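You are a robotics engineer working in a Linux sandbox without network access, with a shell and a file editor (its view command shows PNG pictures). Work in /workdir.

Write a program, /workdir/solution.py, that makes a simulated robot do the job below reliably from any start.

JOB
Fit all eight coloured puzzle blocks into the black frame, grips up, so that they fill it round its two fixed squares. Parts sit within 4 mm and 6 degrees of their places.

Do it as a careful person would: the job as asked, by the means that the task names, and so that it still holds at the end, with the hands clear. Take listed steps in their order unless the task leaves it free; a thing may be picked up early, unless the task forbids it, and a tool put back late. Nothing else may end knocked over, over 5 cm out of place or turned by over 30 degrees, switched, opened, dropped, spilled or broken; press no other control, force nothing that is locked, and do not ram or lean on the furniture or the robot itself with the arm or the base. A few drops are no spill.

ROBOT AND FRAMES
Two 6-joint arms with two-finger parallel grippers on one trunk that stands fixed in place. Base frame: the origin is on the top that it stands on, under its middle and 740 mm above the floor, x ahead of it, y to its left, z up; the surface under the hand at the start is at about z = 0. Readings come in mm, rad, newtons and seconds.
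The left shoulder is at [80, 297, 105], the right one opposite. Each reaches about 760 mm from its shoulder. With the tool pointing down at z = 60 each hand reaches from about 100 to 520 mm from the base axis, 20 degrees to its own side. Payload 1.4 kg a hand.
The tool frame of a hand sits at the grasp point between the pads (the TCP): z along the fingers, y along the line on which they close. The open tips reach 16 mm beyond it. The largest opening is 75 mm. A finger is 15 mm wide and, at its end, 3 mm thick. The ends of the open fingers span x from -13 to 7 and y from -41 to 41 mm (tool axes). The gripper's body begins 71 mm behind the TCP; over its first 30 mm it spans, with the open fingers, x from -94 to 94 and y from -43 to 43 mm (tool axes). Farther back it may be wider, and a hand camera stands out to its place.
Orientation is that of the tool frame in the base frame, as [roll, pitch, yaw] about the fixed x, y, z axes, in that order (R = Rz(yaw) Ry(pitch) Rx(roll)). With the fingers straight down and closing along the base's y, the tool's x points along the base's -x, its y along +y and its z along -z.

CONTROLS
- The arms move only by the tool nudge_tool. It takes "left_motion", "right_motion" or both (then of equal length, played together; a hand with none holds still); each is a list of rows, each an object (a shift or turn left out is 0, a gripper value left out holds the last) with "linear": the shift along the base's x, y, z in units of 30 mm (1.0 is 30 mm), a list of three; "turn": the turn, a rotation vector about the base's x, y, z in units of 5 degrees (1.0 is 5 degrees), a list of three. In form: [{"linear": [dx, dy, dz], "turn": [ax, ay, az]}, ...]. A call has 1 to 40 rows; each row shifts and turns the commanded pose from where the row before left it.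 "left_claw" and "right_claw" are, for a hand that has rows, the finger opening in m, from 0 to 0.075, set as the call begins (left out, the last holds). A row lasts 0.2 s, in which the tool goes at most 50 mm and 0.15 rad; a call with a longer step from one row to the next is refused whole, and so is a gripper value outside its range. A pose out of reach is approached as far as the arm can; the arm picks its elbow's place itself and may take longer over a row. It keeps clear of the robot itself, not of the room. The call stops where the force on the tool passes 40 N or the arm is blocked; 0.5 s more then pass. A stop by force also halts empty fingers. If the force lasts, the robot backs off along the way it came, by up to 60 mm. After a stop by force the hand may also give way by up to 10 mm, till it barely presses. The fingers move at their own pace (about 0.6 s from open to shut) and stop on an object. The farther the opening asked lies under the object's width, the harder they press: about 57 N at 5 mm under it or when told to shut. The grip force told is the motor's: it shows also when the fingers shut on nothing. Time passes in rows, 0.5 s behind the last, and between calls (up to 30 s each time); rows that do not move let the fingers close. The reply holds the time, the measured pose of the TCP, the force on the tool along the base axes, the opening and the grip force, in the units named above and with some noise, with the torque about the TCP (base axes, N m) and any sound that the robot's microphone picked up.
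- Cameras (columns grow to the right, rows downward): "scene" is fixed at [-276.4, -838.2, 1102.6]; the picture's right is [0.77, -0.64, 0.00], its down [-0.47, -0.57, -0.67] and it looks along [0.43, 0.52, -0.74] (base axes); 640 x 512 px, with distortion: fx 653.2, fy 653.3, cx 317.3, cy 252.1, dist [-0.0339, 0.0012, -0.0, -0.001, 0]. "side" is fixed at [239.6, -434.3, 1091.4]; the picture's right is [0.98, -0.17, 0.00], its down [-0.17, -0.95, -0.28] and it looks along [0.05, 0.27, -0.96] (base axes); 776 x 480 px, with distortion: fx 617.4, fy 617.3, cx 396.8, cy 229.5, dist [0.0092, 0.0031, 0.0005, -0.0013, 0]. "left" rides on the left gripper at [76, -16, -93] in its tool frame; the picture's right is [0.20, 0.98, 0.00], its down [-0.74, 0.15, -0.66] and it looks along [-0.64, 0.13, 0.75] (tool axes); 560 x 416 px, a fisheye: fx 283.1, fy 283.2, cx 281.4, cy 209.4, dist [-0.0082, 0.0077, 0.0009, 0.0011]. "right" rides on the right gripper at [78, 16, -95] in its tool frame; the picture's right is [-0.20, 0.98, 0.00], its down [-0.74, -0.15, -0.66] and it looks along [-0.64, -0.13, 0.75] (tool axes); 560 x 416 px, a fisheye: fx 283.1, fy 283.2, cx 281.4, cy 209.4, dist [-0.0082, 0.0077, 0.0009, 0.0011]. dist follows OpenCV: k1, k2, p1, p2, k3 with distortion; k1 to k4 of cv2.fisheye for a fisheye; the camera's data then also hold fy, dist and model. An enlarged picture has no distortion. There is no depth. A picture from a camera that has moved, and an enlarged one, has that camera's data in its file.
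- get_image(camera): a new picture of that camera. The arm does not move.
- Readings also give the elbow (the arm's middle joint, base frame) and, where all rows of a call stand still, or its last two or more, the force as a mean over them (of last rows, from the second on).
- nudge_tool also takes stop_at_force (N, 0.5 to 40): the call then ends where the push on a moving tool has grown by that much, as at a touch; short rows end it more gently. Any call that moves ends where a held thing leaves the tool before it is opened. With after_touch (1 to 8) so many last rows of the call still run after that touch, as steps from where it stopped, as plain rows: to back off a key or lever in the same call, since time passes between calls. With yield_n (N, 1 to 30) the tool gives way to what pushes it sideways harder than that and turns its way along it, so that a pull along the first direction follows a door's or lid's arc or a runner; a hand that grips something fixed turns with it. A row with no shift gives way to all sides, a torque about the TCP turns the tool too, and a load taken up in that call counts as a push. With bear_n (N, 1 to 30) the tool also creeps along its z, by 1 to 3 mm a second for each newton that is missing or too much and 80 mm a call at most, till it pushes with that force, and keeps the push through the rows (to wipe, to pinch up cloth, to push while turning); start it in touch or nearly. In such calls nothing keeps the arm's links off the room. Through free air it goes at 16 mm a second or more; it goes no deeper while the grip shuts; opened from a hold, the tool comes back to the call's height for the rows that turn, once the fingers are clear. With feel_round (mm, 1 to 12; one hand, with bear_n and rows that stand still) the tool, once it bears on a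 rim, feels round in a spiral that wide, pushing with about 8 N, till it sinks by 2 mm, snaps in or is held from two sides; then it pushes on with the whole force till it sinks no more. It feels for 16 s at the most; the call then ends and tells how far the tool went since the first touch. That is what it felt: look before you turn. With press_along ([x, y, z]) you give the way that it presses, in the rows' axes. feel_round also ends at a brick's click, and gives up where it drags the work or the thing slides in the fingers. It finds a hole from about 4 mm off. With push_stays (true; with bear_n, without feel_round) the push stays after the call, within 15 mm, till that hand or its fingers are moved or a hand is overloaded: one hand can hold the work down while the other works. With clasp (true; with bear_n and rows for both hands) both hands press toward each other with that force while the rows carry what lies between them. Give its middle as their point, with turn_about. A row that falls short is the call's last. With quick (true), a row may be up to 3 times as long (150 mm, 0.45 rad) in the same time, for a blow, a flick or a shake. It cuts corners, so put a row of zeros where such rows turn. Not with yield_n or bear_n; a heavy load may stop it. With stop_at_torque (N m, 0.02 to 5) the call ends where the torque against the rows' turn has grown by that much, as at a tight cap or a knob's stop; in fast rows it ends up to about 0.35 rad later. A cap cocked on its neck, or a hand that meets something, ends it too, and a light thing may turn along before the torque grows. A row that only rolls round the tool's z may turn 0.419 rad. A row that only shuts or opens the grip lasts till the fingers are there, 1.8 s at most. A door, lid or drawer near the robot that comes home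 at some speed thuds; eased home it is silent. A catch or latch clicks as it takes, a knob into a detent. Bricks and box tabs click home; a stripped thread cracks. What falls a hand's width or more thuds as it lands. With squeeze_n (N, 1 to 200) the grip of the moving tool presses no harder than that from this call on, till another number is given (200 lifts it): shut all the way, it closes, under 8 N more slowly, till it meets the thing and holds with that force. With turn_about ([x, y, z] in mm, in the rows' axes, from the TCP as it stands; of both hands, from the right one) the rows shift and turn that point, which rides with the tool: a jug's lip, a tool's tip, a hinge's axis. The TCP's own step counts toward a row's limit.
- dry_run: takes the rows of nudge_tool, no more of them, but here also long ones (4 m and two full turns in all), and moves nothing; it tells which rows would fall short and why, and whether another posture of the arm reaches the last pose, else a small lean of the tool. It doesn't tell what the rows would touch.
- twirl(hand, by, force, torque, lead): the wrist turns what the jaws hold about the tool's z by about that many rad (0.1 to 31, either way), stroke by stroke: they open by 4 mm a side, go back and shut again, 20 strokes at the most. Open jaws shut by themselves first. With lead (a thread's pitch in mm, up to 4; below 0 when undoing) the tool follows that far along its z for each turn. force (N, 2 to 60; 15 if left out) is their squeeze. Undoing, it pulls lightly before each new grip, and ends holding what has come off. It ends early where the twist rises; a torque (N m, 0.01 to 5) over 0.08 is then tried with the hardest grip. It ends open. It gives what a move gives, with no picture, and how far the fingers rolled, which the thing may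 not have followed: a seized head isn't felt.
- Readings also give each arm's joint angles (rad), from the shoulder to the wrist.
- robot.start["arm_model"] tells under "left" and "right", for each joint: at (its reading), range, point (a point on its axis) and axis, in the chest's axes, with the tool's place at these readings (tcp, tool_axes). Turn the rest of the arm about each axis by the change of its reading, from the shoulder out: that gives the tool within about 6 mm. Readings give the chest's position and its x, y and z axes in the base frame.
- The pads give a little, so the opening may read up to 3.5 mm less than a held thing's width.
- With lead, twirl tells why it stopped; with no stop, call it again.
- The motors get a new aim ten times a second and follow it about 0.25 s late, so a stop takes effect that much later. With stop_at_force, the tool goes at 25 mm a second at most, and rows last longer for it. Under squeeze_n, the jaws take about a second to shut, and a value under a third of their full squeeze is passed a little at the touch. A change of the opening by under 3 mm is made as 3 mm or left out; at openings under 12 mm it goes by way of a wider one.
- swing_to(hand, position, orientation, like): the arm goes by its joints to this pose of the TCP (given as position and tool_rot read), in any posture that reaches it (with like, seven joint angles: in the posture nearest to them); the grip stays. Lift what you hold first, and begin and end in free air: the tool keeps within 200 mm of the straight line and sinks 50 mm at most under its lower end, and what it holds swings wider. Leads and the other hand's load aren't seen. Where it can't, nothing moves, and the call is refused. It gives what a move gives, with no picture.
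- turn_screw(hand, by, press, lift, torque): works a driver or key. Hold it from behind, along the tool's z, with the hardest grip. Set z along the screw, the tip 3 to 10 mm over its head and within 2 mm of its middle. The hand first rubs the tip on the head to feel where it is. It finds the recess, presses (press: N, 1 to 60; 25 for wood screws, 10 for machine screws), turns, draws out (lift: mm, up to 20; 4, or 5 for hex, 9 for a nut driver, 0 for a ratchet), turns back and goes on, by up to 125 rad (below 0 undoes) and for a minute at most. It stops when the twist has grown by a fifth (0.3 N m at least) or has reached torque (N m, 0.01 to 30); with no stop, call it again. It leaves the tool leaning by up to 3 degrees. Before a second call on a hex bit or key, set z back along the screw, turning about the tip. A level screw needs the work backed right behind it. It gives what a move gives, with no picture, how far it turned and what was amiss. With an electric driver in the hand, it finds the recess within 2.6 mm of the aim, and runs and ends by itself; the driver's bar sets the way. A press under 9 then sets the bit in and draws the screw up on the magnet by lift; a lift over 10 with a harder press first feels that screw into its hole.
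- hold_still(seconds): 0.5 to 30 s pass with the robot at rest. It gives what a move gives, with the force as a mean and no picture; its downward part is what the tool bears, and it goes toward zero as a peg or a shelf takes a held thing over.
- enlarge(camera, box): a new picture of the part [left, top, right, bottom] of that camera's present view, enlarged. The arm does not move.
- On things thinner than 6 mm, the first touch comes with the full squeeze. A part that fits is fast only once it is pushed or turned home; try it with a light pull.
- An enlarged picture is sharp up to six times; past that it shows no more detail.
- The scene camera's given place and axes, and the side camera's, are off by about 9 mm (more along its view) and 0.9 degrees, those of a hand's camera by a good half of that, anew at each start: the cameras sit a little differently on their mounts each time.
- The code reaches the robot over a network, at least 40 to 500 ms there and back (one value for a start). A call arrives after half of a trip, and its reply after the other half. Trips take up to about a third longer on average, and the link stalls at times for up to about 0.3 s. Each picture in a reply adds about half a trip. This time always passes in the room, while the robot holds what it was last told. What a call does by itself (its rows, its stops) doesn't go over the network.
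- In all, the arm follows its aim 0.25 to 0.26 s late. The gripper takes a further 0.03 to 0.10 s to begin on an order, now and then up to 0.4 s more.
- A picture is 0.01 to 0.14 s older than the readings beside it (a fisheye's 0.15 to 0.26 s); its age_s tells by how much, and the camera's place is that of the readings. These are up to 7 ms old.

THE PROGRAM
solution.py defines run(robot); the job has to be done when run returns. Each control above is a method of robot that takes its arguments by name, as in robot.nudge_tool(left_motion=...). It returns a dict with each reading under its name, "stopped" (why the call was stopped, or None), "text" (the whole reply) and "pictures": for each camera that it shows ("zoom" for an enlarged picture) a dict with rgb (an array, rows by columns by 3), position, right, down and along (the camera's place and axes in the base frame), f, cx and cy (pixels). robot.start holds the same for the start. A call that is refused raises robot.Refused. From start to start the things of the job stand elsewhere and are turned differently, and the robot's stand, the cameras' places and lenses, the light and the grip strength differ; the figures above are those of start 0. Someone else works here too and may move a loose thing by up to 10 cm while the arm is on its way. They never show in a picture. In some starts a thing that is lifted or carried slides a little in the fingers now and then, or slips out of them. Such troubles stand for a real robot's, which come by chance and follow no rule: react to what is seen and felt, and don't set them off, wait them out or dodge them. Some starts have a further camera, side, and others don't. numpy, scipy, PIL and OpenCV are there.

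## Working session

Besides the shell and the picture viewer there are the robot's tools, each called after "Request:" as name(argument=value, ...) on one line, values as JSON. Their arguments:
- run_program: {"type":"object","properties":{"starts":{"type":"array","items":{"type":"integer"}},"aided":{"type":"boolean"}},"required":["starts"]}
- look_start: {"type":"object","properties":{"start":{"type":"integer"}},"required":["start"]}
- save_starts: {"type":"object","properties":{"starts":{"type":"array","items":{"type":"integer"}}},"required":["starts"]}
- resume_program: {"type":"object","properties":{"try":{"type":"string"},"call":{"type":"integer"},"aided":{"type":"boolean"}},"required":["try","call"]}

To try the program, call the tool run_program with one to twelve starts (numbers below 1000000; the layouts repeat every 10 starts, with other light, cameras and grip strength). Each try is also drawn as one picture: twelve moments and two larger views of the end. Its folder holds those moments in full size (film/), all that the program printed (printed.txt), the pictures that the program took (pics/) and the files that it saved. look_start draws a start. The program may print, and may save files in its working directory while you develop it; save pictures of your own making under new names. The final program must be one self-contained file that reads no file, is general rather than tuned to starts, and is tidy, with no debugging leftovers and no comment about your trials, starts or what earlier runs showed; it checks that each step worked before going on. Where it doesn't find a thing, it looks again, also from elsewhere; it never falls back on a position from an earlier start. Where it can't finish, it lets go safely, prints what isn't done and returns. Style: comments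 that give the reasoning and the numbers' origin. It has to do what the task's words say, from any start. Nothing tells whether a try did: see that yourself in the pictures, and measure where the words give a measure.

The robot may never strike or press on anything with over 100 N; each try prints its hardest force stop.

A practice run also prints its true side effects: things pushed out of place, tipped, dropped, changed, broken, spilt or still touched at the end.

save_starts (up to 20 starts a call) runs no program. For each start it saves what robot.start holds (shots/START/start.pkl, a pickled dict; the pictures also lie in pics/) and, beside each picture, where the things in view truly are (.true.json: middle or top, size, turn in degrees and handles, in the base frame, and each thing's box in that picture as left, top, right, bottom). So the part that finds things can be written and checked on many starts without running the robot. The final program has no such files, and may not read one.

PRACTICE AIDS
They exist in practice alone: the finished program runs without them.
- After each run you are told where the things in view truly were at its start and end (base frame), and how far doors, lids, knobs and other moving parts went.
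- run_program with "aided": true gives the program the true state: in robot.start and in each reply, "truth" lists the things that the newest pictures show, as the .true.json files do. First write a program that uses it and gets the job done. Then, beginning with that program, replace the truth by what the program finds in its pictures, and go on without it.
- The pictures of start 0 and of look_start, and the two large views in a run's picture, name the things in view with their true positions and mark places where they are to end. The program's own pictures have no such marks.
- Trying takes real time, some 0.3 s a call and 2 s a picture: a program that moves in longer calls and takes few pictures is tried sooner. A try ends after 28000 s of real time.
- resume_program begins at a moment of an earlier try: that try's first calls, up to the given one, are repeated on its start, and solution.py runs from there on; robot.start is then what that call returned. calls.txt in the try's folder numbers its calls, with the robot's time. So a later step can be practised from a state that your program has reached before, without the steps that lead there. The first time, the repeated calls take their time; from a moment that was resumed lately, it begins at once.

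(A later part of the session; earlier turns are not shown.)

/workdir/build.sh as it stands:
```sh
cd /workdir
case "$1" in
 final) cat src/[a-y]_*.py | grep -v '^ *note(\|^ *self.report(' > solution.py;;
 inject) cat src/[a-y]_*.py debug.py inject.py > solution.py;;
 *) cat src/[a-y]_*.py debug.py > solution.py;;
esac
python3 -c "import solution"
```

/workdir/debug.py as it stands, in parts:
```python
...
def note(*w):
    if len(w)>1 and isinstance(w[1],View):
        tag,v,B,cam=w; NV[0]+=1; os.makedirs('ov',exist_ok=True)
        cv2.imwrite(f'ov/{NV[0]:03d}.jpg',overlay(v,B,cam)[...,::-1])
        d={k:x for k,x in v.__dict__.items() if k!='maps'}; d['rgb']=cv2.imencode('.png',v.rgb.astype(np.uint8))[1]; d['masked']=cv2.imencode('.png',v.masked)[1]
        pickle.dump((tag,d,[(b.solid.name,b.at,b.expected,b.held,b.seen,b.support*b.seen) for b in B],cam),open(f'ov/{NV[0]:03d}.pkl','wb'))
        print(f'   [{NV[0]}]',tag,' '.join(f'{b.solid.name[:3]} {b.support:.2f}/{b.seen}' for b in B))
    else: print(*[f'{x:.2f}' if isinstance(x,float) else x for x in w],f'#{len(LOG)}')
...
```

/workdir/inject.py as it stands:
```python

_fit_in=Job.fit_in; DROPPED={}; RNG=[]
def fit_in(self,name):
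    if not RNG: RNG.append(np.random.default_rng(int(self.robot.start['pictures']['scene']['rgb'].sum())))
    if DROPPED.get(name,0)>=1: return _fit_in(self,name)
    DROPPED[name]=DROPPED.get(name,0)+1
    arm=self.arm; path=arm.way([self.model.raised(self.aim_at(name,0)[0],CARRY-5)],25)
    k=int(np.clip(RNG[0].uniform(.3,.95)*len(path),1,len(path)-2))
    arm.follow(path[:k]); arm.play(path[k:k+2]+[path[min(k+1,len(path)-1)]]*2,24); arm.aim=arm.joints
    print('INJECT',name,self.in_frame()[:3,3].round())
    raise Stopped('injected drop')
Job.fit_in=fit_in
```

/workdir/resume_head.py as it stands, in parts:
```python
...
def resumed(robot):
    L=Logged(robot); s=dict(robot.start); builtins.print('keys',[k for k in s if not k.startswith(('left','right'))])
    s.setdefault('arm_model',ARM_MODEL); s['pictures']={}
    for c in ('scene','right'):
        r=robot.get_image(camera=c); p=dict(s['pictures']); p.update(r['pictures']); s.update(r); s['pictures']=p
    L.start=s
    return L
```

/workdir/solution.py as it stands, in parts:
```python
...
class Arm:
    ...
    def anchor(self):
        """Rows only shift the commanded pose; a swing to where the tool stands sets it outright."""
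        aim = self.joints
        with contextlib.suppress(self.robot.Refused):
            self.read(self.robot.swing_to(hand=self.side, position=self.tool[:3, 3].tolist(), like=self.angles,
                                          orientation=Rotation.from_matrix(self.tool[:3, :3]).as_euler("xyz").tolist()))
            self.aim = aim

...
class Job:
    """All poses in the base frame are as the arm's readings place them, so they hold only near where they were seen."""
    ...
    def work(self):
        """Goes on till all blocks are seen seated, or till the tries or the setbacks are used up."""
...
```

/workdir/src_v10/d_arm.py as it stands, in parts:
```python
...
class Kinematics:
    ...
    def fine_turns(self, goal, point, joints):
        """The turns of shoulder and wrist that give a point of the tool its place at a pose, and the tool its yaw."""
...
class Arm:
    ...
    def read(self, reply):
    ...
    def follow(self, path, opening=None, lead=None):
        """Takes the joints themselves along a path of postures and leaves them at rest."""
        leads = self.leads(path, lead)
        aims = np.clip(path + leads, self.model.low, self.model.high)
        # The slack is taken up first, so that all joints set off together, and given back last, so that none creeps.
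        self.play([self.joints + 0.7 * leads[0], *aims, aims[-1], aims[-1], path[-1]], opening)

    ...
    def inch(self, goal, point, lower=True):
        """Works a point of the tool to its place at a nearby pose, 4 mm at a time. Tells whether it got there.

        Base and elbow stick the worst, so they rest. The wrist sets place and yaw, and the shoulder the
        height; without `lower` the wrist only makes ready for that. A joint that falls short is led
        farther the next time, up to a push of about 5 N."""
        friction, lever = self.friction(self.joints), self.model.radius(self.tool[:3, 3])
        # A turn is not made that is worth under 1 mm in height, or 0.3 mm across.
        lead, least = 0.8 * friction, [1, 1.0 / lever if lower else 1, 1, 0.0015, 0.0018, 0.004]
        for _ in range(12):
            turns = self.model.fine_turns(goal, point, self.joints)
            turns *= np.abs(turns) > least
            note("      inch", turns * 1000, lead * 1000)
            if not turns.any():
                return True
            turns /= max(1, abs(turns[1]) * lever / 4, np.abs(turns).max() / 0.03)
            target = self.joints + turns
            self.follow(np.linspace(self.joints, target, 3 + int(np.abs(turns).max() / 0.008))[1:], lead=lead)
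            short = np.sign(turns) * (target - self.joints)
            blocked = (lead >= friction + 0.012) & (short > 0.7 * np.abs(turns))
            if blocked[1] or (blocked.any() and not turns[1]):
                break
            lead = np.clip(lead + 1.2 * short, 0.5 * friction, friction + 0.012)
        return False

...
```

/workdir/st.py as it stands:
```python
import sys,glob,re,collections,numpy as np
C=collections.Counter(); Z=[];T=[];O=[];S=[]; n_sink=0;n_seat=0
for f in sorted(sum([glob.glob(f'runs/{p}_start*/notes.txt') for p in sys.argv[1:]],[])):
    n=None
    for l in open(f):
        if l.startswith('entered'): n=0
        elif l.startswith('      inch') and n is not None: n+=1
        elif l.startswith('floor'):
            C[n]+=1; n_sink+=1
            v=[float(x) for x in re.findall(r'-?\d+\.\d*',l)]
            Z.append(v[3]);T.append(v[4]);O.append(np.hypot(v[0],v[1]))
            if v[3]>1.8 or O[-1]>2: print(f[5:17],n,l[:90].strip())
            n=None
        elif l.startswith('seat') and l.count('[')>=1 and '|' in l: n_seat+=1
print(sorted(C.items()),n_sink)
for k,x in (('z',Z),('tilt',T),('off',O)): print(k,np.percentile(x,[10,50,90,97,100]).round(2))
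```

```bash
cd /workdir && python3 - <<'E'
p='src/d_arm.py'; s=open(p).read()
old=s[s.index('        for _ in range(12):\n            turns = self.model.fine_turns'):s.index('            blocked = (lead')]
new='''        wanted = self.model.fine_turns(goal, point, self.joints)
        for _ in range(12):
            turns = wanted * (np.abs(wanted) > least)
            note("      inch", turns * 1000, lead * 1000)
            if not turns.any():
                return True
            turns /= max(1, abs(turns[1]) * lever / 4, np.abs(turns).max() / 0.03)
            count = 3 + int(np.abs(turns).max() / 0.008)
            self.follow(np.linspace(self.joints, self.joints + turns, count)[1:], lead=lead)
            # What counts is how much nearer the point has come: against a stop, the elbow may give way instead.
            due, wanted = wanted - turns, self.model.fine_turns(goal, point, self.joints)
            short = np.sign(turns) * (wanted - due)
'''
s=s.replace(old,new); open(p,'w').write(s)
E
sed -n '/def inch/,/def grip/p' src/d_arm.py; cat resume_head.py; cat probe5.py; sed -n 1,16p runs/046_start253/calls.txt | cut -c1-150
```

```text
    def inch(self, goal, point, lower=True):
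        """Works a point of the tool to its place at a nearby pose, 4 mm at a time. Tells whether it got there.

        Base and elbow stick the worst, so they rest. The wrist sets place and yaw, and the shoulder the
        height; without `lower` the wrist only makes ready for that. A joint that falls short is led
        farther the next time, up to a push of about 5 N."""
        friction, lever = self.friction(self.joints), self.model.radius(self.tool[:3, 3])
        # A turn is not made that is worth under 1 mm in height, or 0.3 mm across.
        lead, least = 0.8 * friction, [1, 1.0 / lever if lower else 1, 1, 0.0015, 0.0018, 0.004]
        wanted = self.model.fine_turns(goal, point, self.joints)
        for _ in range(12):
            turns = wanted * (np.abs(wanted) > least)
            note("      inch", turns * 1000, lead * 1000)
            if not turns.any():
                return True
            turns /= max(1, abs(turns[1]) * lever / 4, np.abs(turns).max() / 0.03)
            count = 3 + int(np.abs(turns).max() / 0.008)
            self.follow(np.linspace(self.joints, self.joints + turns, count)[1:], lead=lead)
            # What counts is how much nearer the point has come: against a stop, the elbow may give way instead.
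            due, wanted = wanted - turns, self.model.fine_turns(goal, point, self.joints)
            short = np.sign(turns) * (wanted - due)
            blocked = (lead >= friction + 0.012) & (short > 0.7 * np.abs(turns))
            if blocked[1] or (blocked.any() and not turns[1]):
                break
            lead = np.clip(lead + 1.2 * short, 0.5 * friction, friction + 0.012)
        return False

    def grip(self, opening):

ARM_MODEL={'left': {'at': [0.19373, 0.06981, 0.0, 1.77692, 1.30079, 1.55579, 0.1885], 'range': [[-2.58309, 3.01942], [-1.53589, 2.05949], [0.0, 0.0], [0.03491, 3.05433], [-1.53589, 1.53589], [0.03491, 3.10669], [-2.05949, 2.05949]], 'point': [[60.0, 300.0, -40.9], [79.6, 296.1, 0.0], [79.6, 296.1, 0.0], [97.7, 292.6, 263.4], [345.1, 244.1, 254.4], [383.4, 236.6, 180.2], [344.3, 243.7, 145.1]], 'axis': [[0.0, 0.0, -1.0], [0.1925, 0.9813, 0.0], [0.0, 0.0, 0.0], [0.1925, 0.9813, 0.0], [0.1925, 0.9813, 0.0], [0.9813, -0.1925, -0.006], [0.0087, 0.0135, 0.9999]], 'slides': [False, False, False, False, False, False, False], 'tcp': [299.2, 242.2, 14.5], 'tool_axes': [[-1.0, 0.0052, 0.0087], [0.0051, 0.9999, -0.0136], [-0.0087, -0.0135, -0.9999]]}, 'right': {'at': [0.00838, 0.45117, 0.0, 1.28456, 1.42105, 1.55893, 0.0178], 'range': [[-2.58309, 3.01942], [-1.53589, 2.05949], [0.0, 0.0], [0.03491, 3.05433], [-1.53589, 1.53589], [0.03491, 3.10669], [-2.05949, 2.05949]], 'point': [[60.0, -300.0, -40.9], [80.0, -299.8, 0.0], [80.0, -299.8, 0.0], [195.1, -298.8, 237.6], [446.6, -296.7, 256.6], [485.0, -296.4, 182.0], [445.0, -296.4, 147.3]], 'axis': [[0.0, 0.0, 1.0], [-0.0084, 1.0, 0.0], [0.0, 0.0, 0.0], [-0.0084, 1.0, 0.0], [-0.0084, 1.0, 0.0], [-0.9999, -0.0084, 0.015], [-0.0151, 0.0118, -0.9998]], 'slides': [False, False, False, False, False, False,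 False], 'tcp': [399.0, -294.4, 17.0], 'tool_axes': [[-0.9998, 0.0094, 0.0152], [0.0096, 0.9999, 0.0117], [-0.0151, 0.0118, -0.9998]]}}
def resumed(robot):
    L=Logged(robot); s=dict(robot.start); builtins.print('keys',[k for k in s if not k.startswith(('left','right'))])
    s.setdefault('arm_model',ARM_MODEL); s['pictures']={}
    for c in ('scene','right'):
        r=robot.get_image(camera=c); p=dict(s['pictures']); p.update(r['pictures']); s.update(r); s['pictures']=p
    L.start=s
    return L

def run(robot):
    L=resumed(robot); job=Job(L); m=job.model
    try:
        job.arm.anchor(); job.prepare(); job.find_frame()
        for k in range(4):
            try:
                job.advance('orange')
                if 'orange' in job.placed: break
            except job.troubles as e:
                print('Setback',e); job.back_off('orange')
                if job.held is not None: job.set_down('orange')
    except Exception as e: traceback.print_exc(file=__import__('sys').stdout)
    open('notes.txt','w').write('\n'.join(NOTES))
1 3.4 s nudge_tool
2 5.7 s nudge_tool
3 7.3 s nudge_tool
4 7.4 s enlarge
5 11.1 s get_image
6 16.5 s nudge_tool
7 16.6 s get_image
8 18.3 s enlarge
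9 18.6 s enlarge
10 21.8 s nudge_tool
11 21.9 s get_image
12 23.2 s enlarge
13 24.9 s nudge_tool
14 25.0 s dry_run
15 29.8 s nudge_tool
16 29.9 s enlarge
```

```bash
cd /workdir && cat > probe6.py <<'E'

def run(robot):
    L=resumed(robot); job=Job(L)
    try:
        job.arm.anchor(); job.work()
    except Exception as e: traceback.print_exc(file=__import__('sys').stdout)
    open('notes.txt','w').write('\n'.join(NOTES))
E
cat src/[a-y]_*.py debug.py resume_head.py probe6.py > solution.py; python3 -c "import solution"
```

```text
(no output)
```

Request:
resume_program(try="046_start253", call=2, aided=true)

```text
start 253: the program ran to its end; ended at 804 s after 423 calls; force stops 0; side effects: none; picture: runs/047_start253/film.png
truly, at the start (base frame, mm): puzzle block middle [361.0, 164.0, 20.0], turned -172.0 degrees; puzzle block middle [401.0, -45.0, 22.0], turned 95.0 degrees; puzzle block middle [258.0, -390.0, 22.0], turned 167.0 degrees; puzzle block middle [290.0, 140.0, 22.0], turned 101.0 degrees; puzzle block middle [291.0, -51.0, 22.0], turned 171.0 degrees; puzzle block middle [291.0, -489.0, 22.0], turned -120.0 degrees; puzzle block middle [156.0, -177.0, 22.0], turned -22.0 degrees; puzzle block middle [405.0, -493.0, 22.0], turned 69.0 degrees; puzzle frame middle [300.0, -185.0, 16.0], turned -90.0 degrees; puzzle board middle [300.0, -185.0, 7.0], turned -90.0 degrees; orange t-shirt middle [566.0, 181.0, 35.0], its own corners (two of the hem, then the upper outer ends) [[491.0, 191.0, 2.0], [569.0, 202.0, 2.0], [582.0, 77.0, 1.0], [510.0, 264.0, 1.0]], the middle of its top edge [653.0, 121.0, 2.0], 17% lying open; green t-shirt middle [567.0, -554.0, 38.0], its own corners (two of the hem, then the upper outer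 ends) [[589.0, -611.0, 2.0], [553.0, -556.0, 1.0], [585.0, -456.0, 1.0], [620.0, -536.0, 1.0]], the middle of its top edge [572.0, -526.0, 64.0], 16% lying open
truly, at the end (base frame, mm): puzzle block middle [321.0, -134.0, 27.0], turned -90.0 degrees; puzzle block middle [331.0, -165.0, 27.0], turned -90.0 degrees; puzzle block middle [341.0, -204.0, 27.0], turned -90.0 degrees; puzzle block middle [331.0, -235.0, 27.0], turned -90.0 degrees; puzzle block middle [291.0, -144.0, 27.0], turned -90.0 degrees; puzzle block middle [281.0, -195.0, 27.0], turned -90.0 degrees; puzzle block middle [271.0, -225.0, 27.0], turned -90.0 degrees; puzzle block middle [261.0, -174.0, 27.0], turned -90.0 degrees; puzzle frame middle [300.0, -185.0, 16.0], turned -90.0 degrees; puzzle board middle [300.0, -185.0, 7.0], turned -90.0 degrees; orange t-shirt middle [566.0, 181.0, 35.0], its own corners (two of the hem, then the upper outer ends) [[491.0, 191.0, 2.0], [569.0, 202.0, 2.0], [582.0, 77.0, 1.0], [510.0, 264.0, 1.0]], the middle of its top edge [653.0, 121.0, 2.0], 17% lying open
keys ['stopped', 'text', 't', 'chest position', 'chest axes', 'truth', 'pictures', 'arm_model']
All eight blocks are in the frame. #421 [99]
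```

```bash
cd /workdir && python3 st.py 047; grep -B12 -m1 "^floor" runs/047_start253/notes.txt | cut -c1-140; grep "^floor" runs/047_start253/notes.txt | cut -c1-90; sh build.sh
```

```text
[(5, 2), (6, 6)] 8
z [0.19 0.38 0.59 0.6  0.6 ]
tilt [0.42 0.65 0.75 0.79 0.8 ]
off [0.29 0.45 0.57 0.63 0.65]
      inch [ 0.    8.22  0.   -3.42 -0.    0.  ] [ 4.4  11.82 12.8  15.44 10.37 11.6 ] #39
      inch [ 0.    5.08  0.    0.   -2.22  0.  ] [ 4.4  17.92 12.8  13.72 10.37 11.6 ] #40
      inch [ 0.   -4.6   0.    1.7  -2.72 -0.  ] [ 4.4  12.4  12.8  13.72 13.63 11.6 ] #41
      inch [ 0. -0.  0.  0. -0. -0.] [ 4.4  15.82 12.8  14.98 15.68 11.6 ] #42
entered purple [-0.33 -0.14 -0.08] z 6.97 tilt 0.76 target [-0.15  0.14  0.03] 0.66 #42
      inch [  0.    43.17   0.   -14.62  -2.15  -0.  ] [ 4.4  10.86 12.8  12.2   9.6  11.6 ] #42
      inch [ 0.   25.81  0.   -9.77 -0.    0.  ] [ 4.4  12.02 12.8  13.83  8.57 11.6 ] #43
      inch [ 0.    7.46  0.   -4.2   0.   -0.  ] [ 4.4  12.01 12.8  15.48  8.57 11.6 ] #44
      inch [ 0.    5.22  0.   -3.05  0.   -0.  ] [ 4.4  18.27 12.8  19.14  8.57 11.6 ] #45
      inch [ 0.    5.02  0.   -2.65 -0.   -0.  ] [ 4.4  24.29 12.8  22.31  8.57 11.6 ] #46
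      inch [ 0.    5.21  0.   -1.78 -0.   -0.  ] [ 4.4  25.57 12.8  24.45  8.57 11.6 ] #47
   [12] sight fra 0.83/254 pur 0.85/124
floor purple [-0.16 -0.63  0.09] z 0.58 tilt 0.67 target [-0.15  0.14  0.03] 0.66 #49
floor purple [-0.16 -0.63  0.09] z 0.58 tilt 0.67 target [-0.15  0.14  0.03] 0.66 #49
floor blue [ 0.22 -0.38  0.  ] z 0.28 tilt 0.80 target [-0.03 -0.25  0.12] 0.54 #100
floor white [ 0.43 -0.04 -0.19] z 0.24 tilt 0.57 target [-0.11 -0.36  0.27] 0.40 #140
floor yellow [ 0.1  -0.48  0.12] z 0.07 tilt 0.43 target [ 0.17 -0.01  0.11] 0.65 #189
floor teal [ 0.37 -0.39  0.  ] z 0.36 tilt 0.73 target [ 0.14 -0.28  0.42] 0.66 #229
floor green [ 0.02 -0.23 -0.04] z 0.39 tilt 0.40 target [ 0.25 -0.4   0.21] 0.38 #278
floor orange [ 0.38 -0.25  0.  ] z 0.47 tilt 0.63 target [ 0.02 -0.51 -0.11] 0.27 #318
floor red [ 0.14 -0.28 -0.02] z 0.60 tilt 0.69 target [ 0.27 -0.3  -0.11] 0.47 #416
```

Request:
run_program(starts=[260,261,262,263,264,266,267,268,269,273,283,285], aided=true)

```text
start 260: the program ran to its end; ended at 1043 s after 498 calls; force stops 0; side effects: none; picture: runs/048_start260/film.png
truly, at the start (base frame, mm): puzzle block middle [173.0, 62.0, 19.0], turned -70.0 degrees; puzzle block middle [469.0, -132.0, 22.0], turned 59.0 degrees; puzzle block middle [319.0, -368.0, 22.0], turned -107.0 degrees; puzzle block middle [93.0, -161.0, 21.0], turned 99.0 degrees; puzzle block middle [588.0, -319.0, 22.0], turned -7.0 degrees; puzzle block middle [406.0, -385.0, 22.0], turned -137.0 degrees; puzzle block middle [291.0, 15.0, 22.0], turned -53.0 degrees; puzzle block middle [632.0, -471.0, 20.0], turned 18.0 degrees; puzzle frame middle [378.0, -237.0, 16.0], turned -45.0 degrees; puzzle board middle [378.0, -237.0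, 7.0], turned -45.0 degrees; orange t-shirt middle [307.0, 210.0, 35.0], its own corners (two of the hem, then the upper outer ends) [[247.0, 164.0, 2.0], [295.0, 227.0, 2.0], [392.0, 148.0, 1.0], [209.0, 229.0, 1.0]], the middle of its top edge [412.0, 229.0, 2.0], 17% lying open; green t-shirt middle [828.0, -309.0, 38.0], its own corners (two of the hem, then the upper outer ends) [[884.0, -333.0, 2.0], [820.0, -321.0, 1.0], [771.0, -227.0, 1.0], [852.0, -259.0, 1.0]], the middle of its top edge [812.0, -285.0, 64.0], 16% lying open
truly, at the end (base frame, mm): puzzle block middle [358.0, -187.0, 27.0], turned -45.0 degrees; puzzle block middle [386.0, -201.0, 27.0], turned 135.0 degrees; puzzle block middle [421.0, -223.0, 27.0], turned -46.0 degrees; puzzle block middle [435.0, -251.0, 27.0], turned -45.0 degrees; puzzle block middle [345.0, -215.0, 27.0], turned -46.0 degrees; puzzle block middle [372.0, -258.0, 27.0], turned -45.0 degrees; puzzle block middle [385.0, -287.0, 27.0], turned -45.0 degrees; puzzle block middle [344.0, -258.0, 27.0], turned -46.0 degrees; puzzle frame middle [378.0, -237.0, 16.0], turned -45.0 degrees; puzzle board middle [378.0, -237.0, 7.0], turned -45.0 degrees; orange t-shirt middle [307.0, 210.0, 35.0], its own corners (two of the hem, then the upper outer ends) [[247.0, 164.0, 2.0], [295.0, 227.0, 2.0], [392.0, 148.0, 1.0], [209.0, 229.0, 1.0]], the middle of its top edge [412.0, 229.0, 2.0], 17% lying open
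All eight blocks are in the frame. #498 [116]

start 261: the program ran to its end; ended at 939 s after 503 calls; force stops 0; side effects: none; picture: runs/048_start261/film.png
truly, at the start (base frame, mm): puzzle block middle [285.0, 23.0, 22.0], turned -8.0 degrees; puzzle block middle [500.0, -103.0, 22.0], turned -103.0 degrees; puzzle block middle [389.0, -353.0, 22.0], turned 138.0 degrees; puzzle block middle [193.0, -50.0, 22.0], turned 106.0 degrees; puzzle block middle [600.0, -222.0, 22.0], turned 113.0 degrees; puzzle block middle [515.0, -422.0, 22.0], turned 135.0 degrees; puzzle block middle [222.0, -224.0, 20.0], turned 135.0 degrees; puzzle block middle [677.0, -408.0, 22.0], turned 52.0 degrees; orange t-shirt middle [342.0, 246.0, 35.0], its own corners (two of the hem, then the upper outer ends) [[283.0, 199.0, 2.0], [330.0, 263.0, 2.0], [427.0, 183.0, 1.0], [244.0, 264.0, 1.0]], the middle of its top edge [449.0, 266.0, 2.0], 18% lying open; puzzle frame middle [414.0, -202.0, 16.0], turned -45.0 degrees; puzzle board middle [414.0, -202.0, 7.0], turned -45.0 degrees
truly, at the end (base frame, mm): puzzle block middle [394.0, -151.0, 27.0], turned -45.0 degrees; puzzle block middle [422.0, -166.0, 27.0], turned -45.0 degrees; puzzle block middle [457.0, -187.0, 27.0], turned -45.0 degrees; puzzle block middle [472.0, -215.0, 27.0], turned -45.0 degrees; puzzle block middle [380.0, -179.0, 27.0], turned -45.0 degrees; puzzle block middle [408.0, -222.0, 27.0], turned -45.0 degrees; puzzle block middle [422.0, -251.0, 27.0], turned -45.0 degrees; puzzle block middle [380.0, -222.0, 27.0], turned -45.0 degrees; puzzle frame middle [414.0, -201.0, 16.0], turned -45.0 degrees; orange t-shirt middle [342.0, 246.0, 35.0], its own corners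 (two of the hem, then the upper outer ends) [[283.0, 199.0, 2.0], [330.0, 263.0, 2.0], [427.0, 183.0, 1.0], [244.0, 264.0, 1.0]], the middle of its top edge [449.0, 266.0, 2.0], 18% lying open; puzzle board middle [414.0, -202.0, 7.0], turned -45.0 degrees
All eight blocks are in the frame. #503 [107]

start 262: the program ran to its end; ended at 825 s after 440 calls; force stops 0; side effects: none; picture: runs/048_start262/film.png
truly, at the start (base frame, mm): puzzle block middle [187.0, 63.0, 20.0], turned -89.0 degrees; puzzle block middle [463.0, -63.0, 22.0], turned -57.0 degrees; puzzle block middle [617.0, -471.0, 22.0], turned -171.0 degrees; puzzle block middle [231.0, -24.0, 22.0], turned 53.0 degrees; puzzle block middle [606.0, -305.0, 22.0], turned -129.0 degrees; puzzle block middle [553.0, -382.0, 22.0], turned -167.0 degrees; puzzle block middle [175.0, -94.0, 22.0], turned -39.0 degrees; puzzle block middle [369.0, -367.0, 20.0], turned -50.0 degrees; orange t-shirt middle [342.0, 246.0, 34.0], its own corners (two of the hem, then the upper outer ends) [[283.0, 199.0, 2.0], [330.0, 263.0, 2.0], [427.0, 183.0, 1.0], [244.0, 264.0, 1.0]], the middle of its top edge [449.0, 266.0, 2.0], 18% lying open; puzzle frame middle [414.0, -202.0, 16.0], turned -45.0 degrees; puzzle board middle [414.0, -202.0, 7.0], turned -45.0 degrees
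truly, at the end (base frame, mm): puzzle block middle [393.0, -152.0, 27.0], turned -45.0 degrees; puzzle block middle [422.0, -166.0, 27.0], turned 135.0 degrees; puzzle block middle [457.0, -188.0, 27.0], turned -45.0 degrees; puzzle block middle [471.0, -216.0, 27.0], turned -45.0 degrees; puzzle block middle [380.0, -179.0, 27.0], turned -45.0 degrees; puzzle block middle [408.0, -223.0, 27.0], turned -45.0 degrees; puzzle block middle [421.0, -251.0, 27.0], turned -45.0 degrees; puzzle block middle [379.0, -223.0, 27.0], turned -45.0 degrees; puzzle frame middle [414.0, -201.0, 16.0], turned -45.0 degrees; orange t-shirt middle [342.0, 246.0, 34.0], its own corners (two of the hem, then the upper outer ends) [[283.0, 199.0, 2.0], [330.0, 263.0, 2.0], [427.0, 183.0, 1.0], [244.0, 264.0, 1.0]], the middle of its top edge [449.0, 266.0, 2.0], 18% lying open; puzzle board middle [414.0, -202.0, 7.0], turned -45.0 degrees
All eight blocks are in the frame. #440 [98]

start 263: the program ran to its end; ended at 938 s after 492 calls; force stops 0; side effects: none; picture: runs/048_start263/film.png
truly, at the start (base frame, mm): puzzle block middle [361.0, 164.0, 20.0], turned -172.0 degrees; puzzle block middle [401.0, -45.0, 22.0], turned 95.0 degrees; puzzle block middle [258.0, -390.0, 22.0], turned 167.0 degrees; puzzle block middle [290.0, 140.0, 22.0], turned 101.0 degrees; puzzle block middle [291.0, -51.0, 22.0], turned 171.0 degrees; puzzle block middle [291.0, -489.0, 22.0], turned -120.0 degrees; puzzle block middle [156.0, -177.0, 22.0], turned -22.0 degrees; puzzle block middle [405.0, -493.0, 22.0], turned 69.0 degrees; puzzle frame middle [300.0, -185.0, 16.0], turned -90.0 degrees; puzzle board middle [300.0, -185.0, 7.0], turned -90.0 degrees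; orange t-shirt middle [566.0, 181.0, 35.0], its own corners (two of the hem, then the upper outer ends) [[491.0, 191.0, 2.0], [569.0, 202.0, 2.0], [582.0, 77.0, 1.0], [510.0, 264.0, 1.0]], the middle of its top edge [653.0, 121.0, 2.0], 17% lying open; green t-shirt middle [567.0, -554.0, 38.0], its own corners (two of the hem, then the upper outer ends) [[589.0, -611.0, 2.0], [553.0, -556.0, 1.0], [585.0, -456.0, 1.0], [620.0, -536.0, 1.0]], the middle of its top edge [572.0, -526.0, 64.0], 16% lying open
truly, at the end (base frame, mm): puzzle block middle [321.0, -134.0, 27.0], turned -90.0 degrees; puzzle block middle [331.0, -164.0, 27.0], turned -90.0 degrees; puzzle block middle [341.0, -204.0, 27.0], turned -90.0 degrees; puzzle block middle [331.0, -235.0, 27.0], turned -90.0 degrees; puzzle block middle [291.0, -144.0, 27.0], turned -90.0 degrees; puzzle block middle [281.0, -194.0, 27.0], turned -90.0 degrees; puzzle block middle [271.0, -225.0, 27.0], turned -90.0 degrees; puzzle block middle [261.0, -174.0, 27.0], turned -90.0 degrees; puzzle frame middle [301.0, -185.0, 16.0], turned -90.0 degrees; puzzle board middle [300.0, -185.0, 7.0], turned -90.0 degrees; orange t-shirt middle [566.0, 181.0, 35.0], its own corners (two of the hem, then the upper outer ends) [[491.0, 191.0, 2.0], [569.0, 202.0, 2.0], [582.0, 77.0, 1.0], [510.0, 264.0, 1.0]], the middle of its top edge [653.0, 121.0, 2.0], 17% lying open
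Setback with the yellow block: it is no longer where it was #163 [39]
All eight blocks are in the frame. #492 [105]

start 264: the program ran to its end; ended at 1204 s after 518 calls; force stops 0; side effects: none; picture: runs/048_start264/film.png
truly, at the start (base frame, mm): puzzle block middle [184.0, 59.0, 20.0], turned 53.0 degrees; puzzle block middle [382.0, 3.0, 22.0], turned -74.0 degrees; puzzle block middle [592.0, -463.0, 22.0], turned 173.0 degrees; puzzle block middle [242.0, -12.0, 22.0], turned -87.0 degrees; puzzle block middle [553.0, -118.0, 18.0], turned 24.0 degrees; puzzle block middle [422.0, -428.0, 19.0], turned -58.0 degrees; puzzle block middle [240.0, -172.0, 22.0], turned 163.0 degrees; puzzle block middle [712.0, -353.0, 22.0], turned 17.0 degrees; orange t-shirt middle [342.0, 246.0, 34.0], its own corners (two of the hem, then the upper outer ends) [[283.0, 199.0, 2.0], [330.0, 263.0, 2.0], [427.0, 183.0, 1.0], [244.0, 264.0, 1.0]], the middle of its top edge [449.0, 266.0, 2.0], 18% lying open; puzzle frame middle [414.0, -202.0, 16.0], turned -45.0 degrees; puzzle board middle [414.0, -202.0, 7.0], turned -45.0 degrees
truly, at the end (base frame, mm): puzzle block middle [392.0, -151.0, 27.0], turned -45.0 degrees; puzzle block middle [420.0, -166.0, 27.0], turned 135.0 degrees; puzzle block middle [455.0, -187.0, 27.0], turned -45.0 degrees; puzzle block middle [470.0, -215.0, 27.0], turned -45.0 degrees; puzzle block middle [378.0, -180.0, 27.0], turned -45.0 degrees; puzzle block middle [407.0, -222.0, 27.0], turned -45.0 degrees; puzzle block middle [420.0, -251.0, 27.0], turned -45.0 degrees; puzzle block middle [378.0, -222.0, 27.0], turned -45.0 degrees; puzzle frame middle [414.0, -201.0, 16.0], turned -45.0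 degrees; orange t-shirt middle [342.0, 246.0, 34.0], its own corners (two of the hem, then the upper outer ends) [[283.0, 199.0, 2.0], [330.0, 263.0, 2.0], [427.0, 183.0, 1.0], [244.0, 264.0, 1.0]], the middle of its top edge [449.0, 266.0, 2.0], 18% lying open; puzzle board middle [414.0, -202.0, 7.0], turned -45.0 degrees
All eight blocks are in the frame. #518 [113]

start 266: the program ran to its end; ended at 1113 s after 516 calls; force stops 0; side effects: none; picture: runs/048_start266/film.png
truly, at the start (base frame, mm): puzzle block middle [157.0, 27.0, 21.0], turned -26.0 degrees; puzzle block middle [385.0, -23.0, 22.0], turned 158.0 degrees; puzzle block middle [508.0, -384.0, 22.0], turned 22.0 degrees; puzzle block middle [122.0, -88.0, 22.0], turned 120.0 degrees; puzzle block middle [582.0, -170.0, 22.0], turned -5.0 degrees; puzzle block middle [562.0, -435.0, 22.0], turned 45.0 degrees; puzzle block middle [303.0, 25.0, 22.0], turned -108.0 degrees; puzzle block middle [666.0, -311.0, 22.0], turned -79.0 degrees; orange t-shirt middle [341.0, 247.0, 34.0], its own corners (two of the hem, then the upper outer ends) [[283.0, 199.0, 2.0], [330.0, 263.0, 2.0], [427.0, 183.0, 1.0], [244.0, 264.0, 1.0]], the middle of its top edge [449.0, 267.0, 2.0], 18% lying open; puzzle frame middle [414.0, -202.0, 16.0], turned -45.0 degrees; puzzle board middle [414.0, -202.0, 7.0], turned -45.0 degrees
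truly, at the end (base frame, mm): puzzle block middle [393.0, -151.0, 27.0], turned -45.0 degrees; puzzle block middle [421.0, -165.0, 27.0], turned -45.0 degrees; puzzle block middle [456.0, -186.0, 27.0], turned -45.0 degrees; puzzle block middle [470.0, -215.0, 27.0], turned -45.0 degrees; puzzle block middle [378.0, -179.0, 27.0], turned -45.0 degrees; puzzle block middle [407.0, -222.0, 27.0], turned -45.0 degrees; puzzle block middle [421.0, -251.0, 27.0], turned -45.0 degrees; puzzle block middle [378.0, -222.0, 27.0], turned -44.0 degrees; puzzle frame middle [414.0, -201.0, 16.0], turned -45.0 degrees; orange t-shirt middle [341.0, 247.0, 34.0], its own corners (two of the hem, then the upper outer ends) [[283.0, 199.0, 2.0], [330.0, 263.0, 2.0], [427.0, 183.0, 1.0], [244.0, 264.0, 1.0]], the middle of its top edge [449.0, 267.0, 2.0], 18% lying open; puzzle board middle [414.0, -202.0, 7.0], turned -45.0 degrees
Setback with the red block: it is no longer where it was #79 [18]
All eight blocks are in the frame. #516 [117]

start 267: the program ran to its end; ended at 952 s after 465 calls; force stops 0; side effects: none; picture: runs/048_start267/film.png
truly, at the start (base frame, mm): puzzle block middle [204.0, 107.0, 18.0], turned 65.0 degrees; puzzle block middle [330.0, -42.0, 22.0], turned 154.0 degrees; puzzle block middle [512.0, -378.0, 22.0], turned 83.0 degrees; puzzle block middle [223.0, 4.0, 22.0], turned -58.0 degrees; puzzle block middle [576.0, -247.0, 22.0], turned 40.0 degrees; puzzle block middle [300.0, -280.0, 22.0], turned 89.0 degrees; puzzle block middle [224.0, -155.0, 22.0], turned 133.0 degrees; puzzle block middle [666.0, -290.0, 22.0], turned 170.0 degrees; orange t-shirt middle [342.0, 246.0, 35.0], its own corners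 (two of the hem, then the upper outer ends) [[283.0, 199.0, 2.0], [330.0, 263.0, 2.0], [427.0, 183.0, 1.0], [244.0, 264.0, 1.0]], the middle of its top edge [449.0, 266.0, 2.0], 17% lying open; puzzle frame middle [414.0, -202.0, 16.0], turned -45.0 degrees; puzzle board middle [414.0, -202.0, 7.0], turned -45.0 degrees
truly, at the end (base frame, mm): puzzle block middle [392.0, -151.0, 27.0], turned -45.0 degrees; puzzle block middle [421.0, -166.0, 27.0], turned -45.0 degrees; puzzle block middle [456.0, -187.0, 27.0], turned -46.0 degrees; puzzle block middle [470.0, -216.0, 27.0], turned -45.0 degrees; puzzle block middle [379.0, -179.0, 27.0], turned -45.0 degrees; puzzle block middle [407.0, -222.0, 27.0], turned -45.0 degrees; puzzle block middle [420.0, -251.0, 27.0], turned -45.0 degrees; puzzle block middle [378.0, -222.0, 27.0], turned -45.0 degrees; puzzle frame middle [414.0, -201.0, 16.0], turned -45.0 degrees; orange t-shirt middle [342.0, 246.0, 35.0], its own corners (two of the hem, then the upper outer ends) [[283.0, 199.0, 2.0], [330.0, 263.0, 2.0], [427.0, 183.0, 1.0], [244.0, 264.0, 1.0]], the middle of its top edge [449.0, 266.0, 2.0], 17% lying open; puzzle board middle [414.0, -202.0, 7.0], turned -45.0 degrees
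Setback with the red block: it is no longer where it was #220 [50]
All eight blocks are in the frame. #465 [107]

start 268: the program ran to its end; ended at 930 s after 431 calls; force stops 0; side effects: none; picture: runs/048_start268/film.png
truly, at the start (base frame, mm): puzzle block middle [156.0, 32.0, 22.0], turned -57.0 degrees; puzzle block middle [344.0, -22.0, 22.0], turned -122.0 degrees; puzzle block middle [255.0, -315.0, 22.0], turned 69.0 degrees; puzzle block middle [125.0, -73.0, 22.0], turned -149.0 degrees; puzzle block middle [474.0, -136.0, 22.0], turned 10.0 degrees; puzzle block middle [549.0, -417.0, 22.0], turned 81.0 degrees; puzzle block middle [197.0, -180.0, 22.0], turned 100.0 degrees; puzzle block middle [355.0, -400.0, 22.0], turned 136.0 degrees; puzzle frame middle [378.0, -237.0, 16.0], turned -45.0 degrees; puzzle board middle [378.0, -237.0, 7.0], turned -45.0 degrees; orange t-shirt middle [307.0, 210.0, 35.0], its own corners (two of the hem, then the upper outer ends) [[247.0, 164.0, 2.0], [295.0, 227.0, 2.0], [392.0, 148.0, 1.0], [209.0, 229.0, 1.0]], the middle of its top edge [412.0, 229.0, 2.0], 17% lying open; green t-shirt middle [828.0, -309.0, 38.0], its own corners (two of the hem, then the upper outer ends) [[884.0, -333.0, 2.0], [820.0, -321.0, 1.0], [771.0, -227.0, 1.0], [852.0, -259.0, 1.0]], the middle of its top edge [812.0, -285.0, 64.0], 16% lying open
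truly, at the end (base frame, mm): puzzle block middle [358.0, -187.0, 27.0], turned -45.0 degrees; puzzle block middle [386.0, -201.0, 27.0], turned -45.0 degrees; puzzle block middle [422.0, -222.0, 27.0], turned -45.0 degrees; puzzle block middle [436.0, -250.0, 27.0], turned -45.0 degrees; puzzle block middle [345.0, -215.0, 27.0], turned -45.0 degrees; puzzle block middle [373.0, -258.0, 27.0], turned -45.0 degrees; puzzle block middle [387.0, -286.0, 27.0], turned -45.0 degrees; puzzle block middle [345.0, -258.0, 27.0], turned -45.0 degrees; puzzle frame middle [379.0, -237.0, 16.0], turned -45.0 degrees; puzzle board middle [378.0, -237.0, 7.0], turned -45.0 degrees; orange t-shirt middle [307.0, 210.0, 35.0], its own corners (two of the hem, then the upper outer ends) [[247.0, 164.0, 2.0], [295.0, 227.0, 2.0], [392.0, 148.0, 1.0], [209.0, 229.0, 1.0]], the middle of its top edge [412.0, 229.0, 2.0], 17% lying open
All eight blocks are in the frame. #431 [102]

start 269: the program ran to its end; ended at 881 s after 458 calls; force stops 0; side effects: none; picture: runs/048_start269/film.png
truly, at the start (base frame, mm): puzzle block middle [207.0, -59.0, 22.0], turned 69.0 degrees; puzzle block middle [381.0, 12.0, 22.0], turned 123.0 degrees; puzzle block middle [639.0, -301.0, 22.0], turned -88.0 degrees; puzzle block middle [156.0, 35.0, 19.0], turned 49.0 degrees; puzzle block middle [537.0, -260.0, 22.0], turned 149.0 degrees; puzzle block middle [571.0, -363.0, 22.0], turned -138.0 degrees; puzzle block middle [276.0, 59.0, 22.0], turned -55.0 degrees; puzzle block middle [343.0, -279.0, 22.0], turned -50.0 degrees; orange t-shirt middle [342.0, 246.0, 34.0], its own corners (two of the hem, then the upper outer ends) [[283.0, 199.0, 2.0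], [330.0, 263.0, 2.0], [427.0, 183.0, 1.0], [244.0, 264.0, 1.0]], the middle of its top edge [449.0, 266.0, 2.0], 18% lying open; puzzle frame middle [414.0, -202.0, 16.0], turned -45.0 degrees; puzzle board middle [414.0, -202.0, 7.0], turned -45.0 degrees
truly, at the end (base frame, mm): puzzle block middle [393.0, -151.0, 27.0], turned -45.0 degrees; puzzle block middle [422.0, -166.0, 27.0], turned -45.0 degrees; puzzle block middle [457.0, -187.0, 27.0], turned -45.0 degrees; puzzle block middle [471.0, -215.0, 27.0], turned -45.0 degrees; puzzle block middle [380.0, -180.0, 27.0], turned -46.0 degrees; puzzle block middle [408.0, -223.0, 27.0], turned -45.0 degrees; puzzle block middle [422.0, -251.0, 27.0], turned -45.0 degrees; puzzle block middle [379.0, -222.0, 27.0], turned -45.0 degrees; puzzle frame middle [414.0, -201.0, 16.0], turned -45.0 degrees; orange t-shirt middle [342.0, 246.0, 34.0], its own corners (two of the hem, then the upper outer ends) [[283.0, 199.0, 2.0], [330.0, 263.0, 2.0], [427.0, 183.0, 1.0], [244.0, 264.0, 1.0]], the middle of its top edge [449.0, 266.0, 2.0], 18% lying open; puzzle board middle [414.0, -202.0, 7.0], turned -45.0 degrees
Setback with the red block: it is no longer where it was #22 [5]
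All eight blocks are in the frame. #458 [105]

start 273: the program ran to its end; ended at 881 s after 469 calls; force stops 0; side effects: none; picture: runs/048_start273/film.png
truly, at the start (base frame, mm): puzzle block middle [361.0, 164.0, 20.0], turned -172.0 degrees; puzzle block middle [401.0, -45.0, 22.0], turned 95.0 degrees; puzzle block middle [258.0, -390.0, 22.0], turned 167.0 degrees; puzzle block middle [290.0, 140.0, 22.0], turned 101.0 degrees; puzzle block middle [291.0, -51.0, 22.0], turned 171.0 degrees; puzzle block middle [291.0, -489.0, 22.0], turned -120.0 degrees; puzzle block middle [156.0, -177.0, 22.0], turned -22.0 degrees; puzzle block middle [405.0, -493.0, 22.0], turned 69.0 degrees; puzzle frame middle [300.0, -185.0, 16.0], turned -90.0 degrees; puzzle board middle [300.0, -185.0, 7.0], turned -90.0 degrees; orange t-shirt middle [566.0, 181.0, 35.0], its own corners (two of the hem, then the upper outer ends) [[491.0, 191.0, 2.0], [569.0, 202.0, 2.0], [582.0, 77.0, 1.0], [510.0, 264.0, 1.0]], the middle of its top edge [653.0, 121.0, 2.0], 17% lying open; green t-shirt middle [567.0, -554.0, 38.0], its own corners (two of the hem, then the upper outer ends) [[589.0, -611.0, 2.0], [553.0, -556.0, 1.0], [585.0, -456.0, 1.0], [620.0, -536.0, 1.0]], the middle of its top edge [572.0, -526.0, 64.0], 16% lying open
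truly, at the end (base frame, mm): puzzle block middle [321.0, -134.0, 27.0], turned -90.0 degrees; puzzle block middle [331.0, -165.0, 27.0], turned -90.0 degrees; puzzle block middle [341.0, -205.0, 27.0], turned -90.0 degrees; puzzle block middle [331.0, -235.0, 27.0], turned -90.0 degrees; puzzle block middle [291.0, -144.0, 27.0], turned -90.0 degrees; puzzle block middle [281.0, -195.0, 27.0], turned -89.0 degrees; puzzle block middle [271.0, -225.0, 27.0], turned -90.0 degrees; puzzle block middle [261.0, -175.0, 27.0], turned -89.0 degrees; puzzle frame middle [301.0, -185.0, 16.0], turned -90.0 degrees; puzzle board middle [300.0, -185.0, 7.0], turned -90.0 degrees; orange t-shirt middle [566.0, 181.0, 35.0], its own corners (two of the hem, then the upper outer ends) [[491.0, 191.0, 2.0], [569.0, 202.0, 2.0], [582.0, 77.0, 1.0], [510.0, 264.0, 1.0]], the middle of its top edge [653.0, 121.0, 2.0], 17% lying open
All eight blocks are in the frame. #469 [102]

start 283: the program ran to its end; ended at 913 s after 463 calls; force stops 0; side effects: none; picture: runs/048_start283/film.png
truly, at the start (base frame, mm): puzzle block middle [361.0, 164.0, 20.0], turned -172.0 degrees; puzzle block middle [401.0, -45.0, 22.0], turned 95.0 degrees; puzzle block middle [258.0, -390.0, 22.0], turned 167.0 degrees; puzzle block middle [290.0, 140.0, 22.0], turned 101.0 degrees; puzzle block middle [291.0, -51.0, 22.0], turned 171.0 degrees; puzzle block middle [291.0, -489.0, 22.0], turned -120.0 degrees; puzzle block middle [156.0, -177.0, 22.0], turned -22.0 degrees; puzzle block middle [405.0, -493.0, 22.0], turned 69.0 degrees; puzzle frame middle [300.0, -185.0, 16.0], turned -90.0 degrees; puzzle board middle [300.0, -185.0, 7.0], turned -90.0 degrees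; orange t-shirt middle [566.0, 181.0, 35.0], its own corners (two of the hem, then the upper outer ends) [[491.0, 191.0, 2.0], [569.0, 202.0, 2.0], [582.0, 77.0, 1.0], [510.0, 264.0, 1.0]], the middle of its top edge [653.0, 121.0, 2.0], 17% lying open; green t-shirt middle [567.0, -554.0, 38.0], its own corners (two of the hem, then the upper outer ends) [[589.0, -611.0, 2.0], [553.0, -556.0, 1.0], [585.0, -456.0, 1.0], [620.0, -536.0, 1.0]], the middle of its top edge [572.0, -526.0, 64.0], 16% lying open
truly, at the end (base frame, mm): puzzle block middle [321.0, -134.0, 27.0], turned -90.0 degrees; puzzle block middle [331.0, -164.0, 27.0], turned -90.0 degrees; puzzle block middle [341.0, -204.0, 27.0], turned -90.0 degrees; puzzle block middle [331.0, -235.0, 27.0], turned -90.0 degrees; puzzle block middle [291.0, -144.0, 27.0], turned -90.0 degrees; puzzle block middle [281.0, -194.0, 27.0], turned -90.0 degrees; puzzle block middle [271.0, -224.0, 27.0], turned -90.0 degrees; puzzle block middle [261.0, -174.0, 27.0], turned -89.0 degrees; puzzle frame middle [300.0, -185.0, 16.0], turned -90.0 degrees; puzzle board middle [300.0, -185.0, 7.0], turned -90.0 degrees; orange t-shirt middle [566.0, 181.0, 35.0], its own corners (two of the hem, then the upper outer ends) [[491.0, 191.0, 2.0], [569.0, 202.0, 2.0], [582.0, 77.0, 1.0], [510.0, 264.0, 1.0]], the middle of its top edge [653.0, 121.0, 2.0], 17% lying open
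All eight blocks are in the frame. #463 [105]

start 285: the program ran to its end; ended at 1251 s after 985 calls; force stops 0; side effects: none; picture: runs/048_start285/film.png
truly, at the start (base frame, mm): puzzle block middle [193.0, -18.0, 22.0], turned 66.0 degrees; puzzle block middle [484.0, -158.0, 22.0], turned -9.0 degrees; puzzle block middle [537.0, -400.0, 22.0], turned -137.0 degrees; puzzle block middle [72.0, -140.0, 21.0], turned -94.0 degrees; puzzle block middle [563.0, -236.0, 22.0], turned -65.0 degrees; puzzle block middle [557.0, -488.0, 22.0], turned -1.0 degrees; puzzle block middle [208.0, -247.0, 22.0], turned -69.0 degrees; puzzle block middle [626.0, -320.0, 22.0], turned 109.0 degrees; orange t-shirt middle [307.0, 210.0, 35.0], its own corners (two of the hem, then the upper outer ends) [[247.0, 164.0, 2.0], [295.0, 227.0, 2.0], [392.0, 148.0, 1.0], [209.0, 229.0, 1.0]], the middle of its top edge [412.0, 229.0, 2.0], 17% lying open; puzzle frame middle [378.0, -237.0, 16.0], turned -45.0 degrees; puzzle board middle [378.0, -237.0, 7.0], turned -45.0 degrees
truly, at the end (base frame, mm): puzzle block middle [357.0, -187.0, 27.0], turned -45.0 degrees; puzzle block middle [385.0, -201.0, 27.0], turned 135.0 degrees; puzzle block middle [420.0, -222.0, 27.0], turned -45.0 degrees; puzzle block middle [435.0, -251.0, 27.0], turned -45.0 degrees; puzzle block middle [343.0, -215.0, 27.0], turned -45.0 degrees; puzzle block middle [372.0, -259.0, 27.0], turned -45.0 degrees; puzzle block middle [386.0, -287.0, 27.0], turned -45.0 degrees; puzzle block middle [344.0, -259.0, 27.0], turned -45.0 degrees; puzzle frame middle [378.0, -237.0, 16.0], turned -45.0 degrees; puzzle board middle [378.0, -237.0, 7.0], turned -45.0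 degrees; orange t-shirt middle [307.0, 210.0, 35.0], its own corners (two of the hem, then the upper outer ends) [[247.0, 164.0, 2.0], [295.0, 227.0, 2.0], [392.0, 148.0, 1.0], [209.0, 229.0, 1.0]], the middle of its top edge [412.0, 229.0, 2.0], 17% lying open
STOPPED 479 stopped in row 9 (right hand): the held thing left the tool; the commanded pose is now the measured one #479 [20]
Setback with the orange block: stopped in row 9 (right hand): the held thing left the tool; the commanded pose is now the measured one #479 [20]
All eight blocks are in the frame. #985 [119]
```

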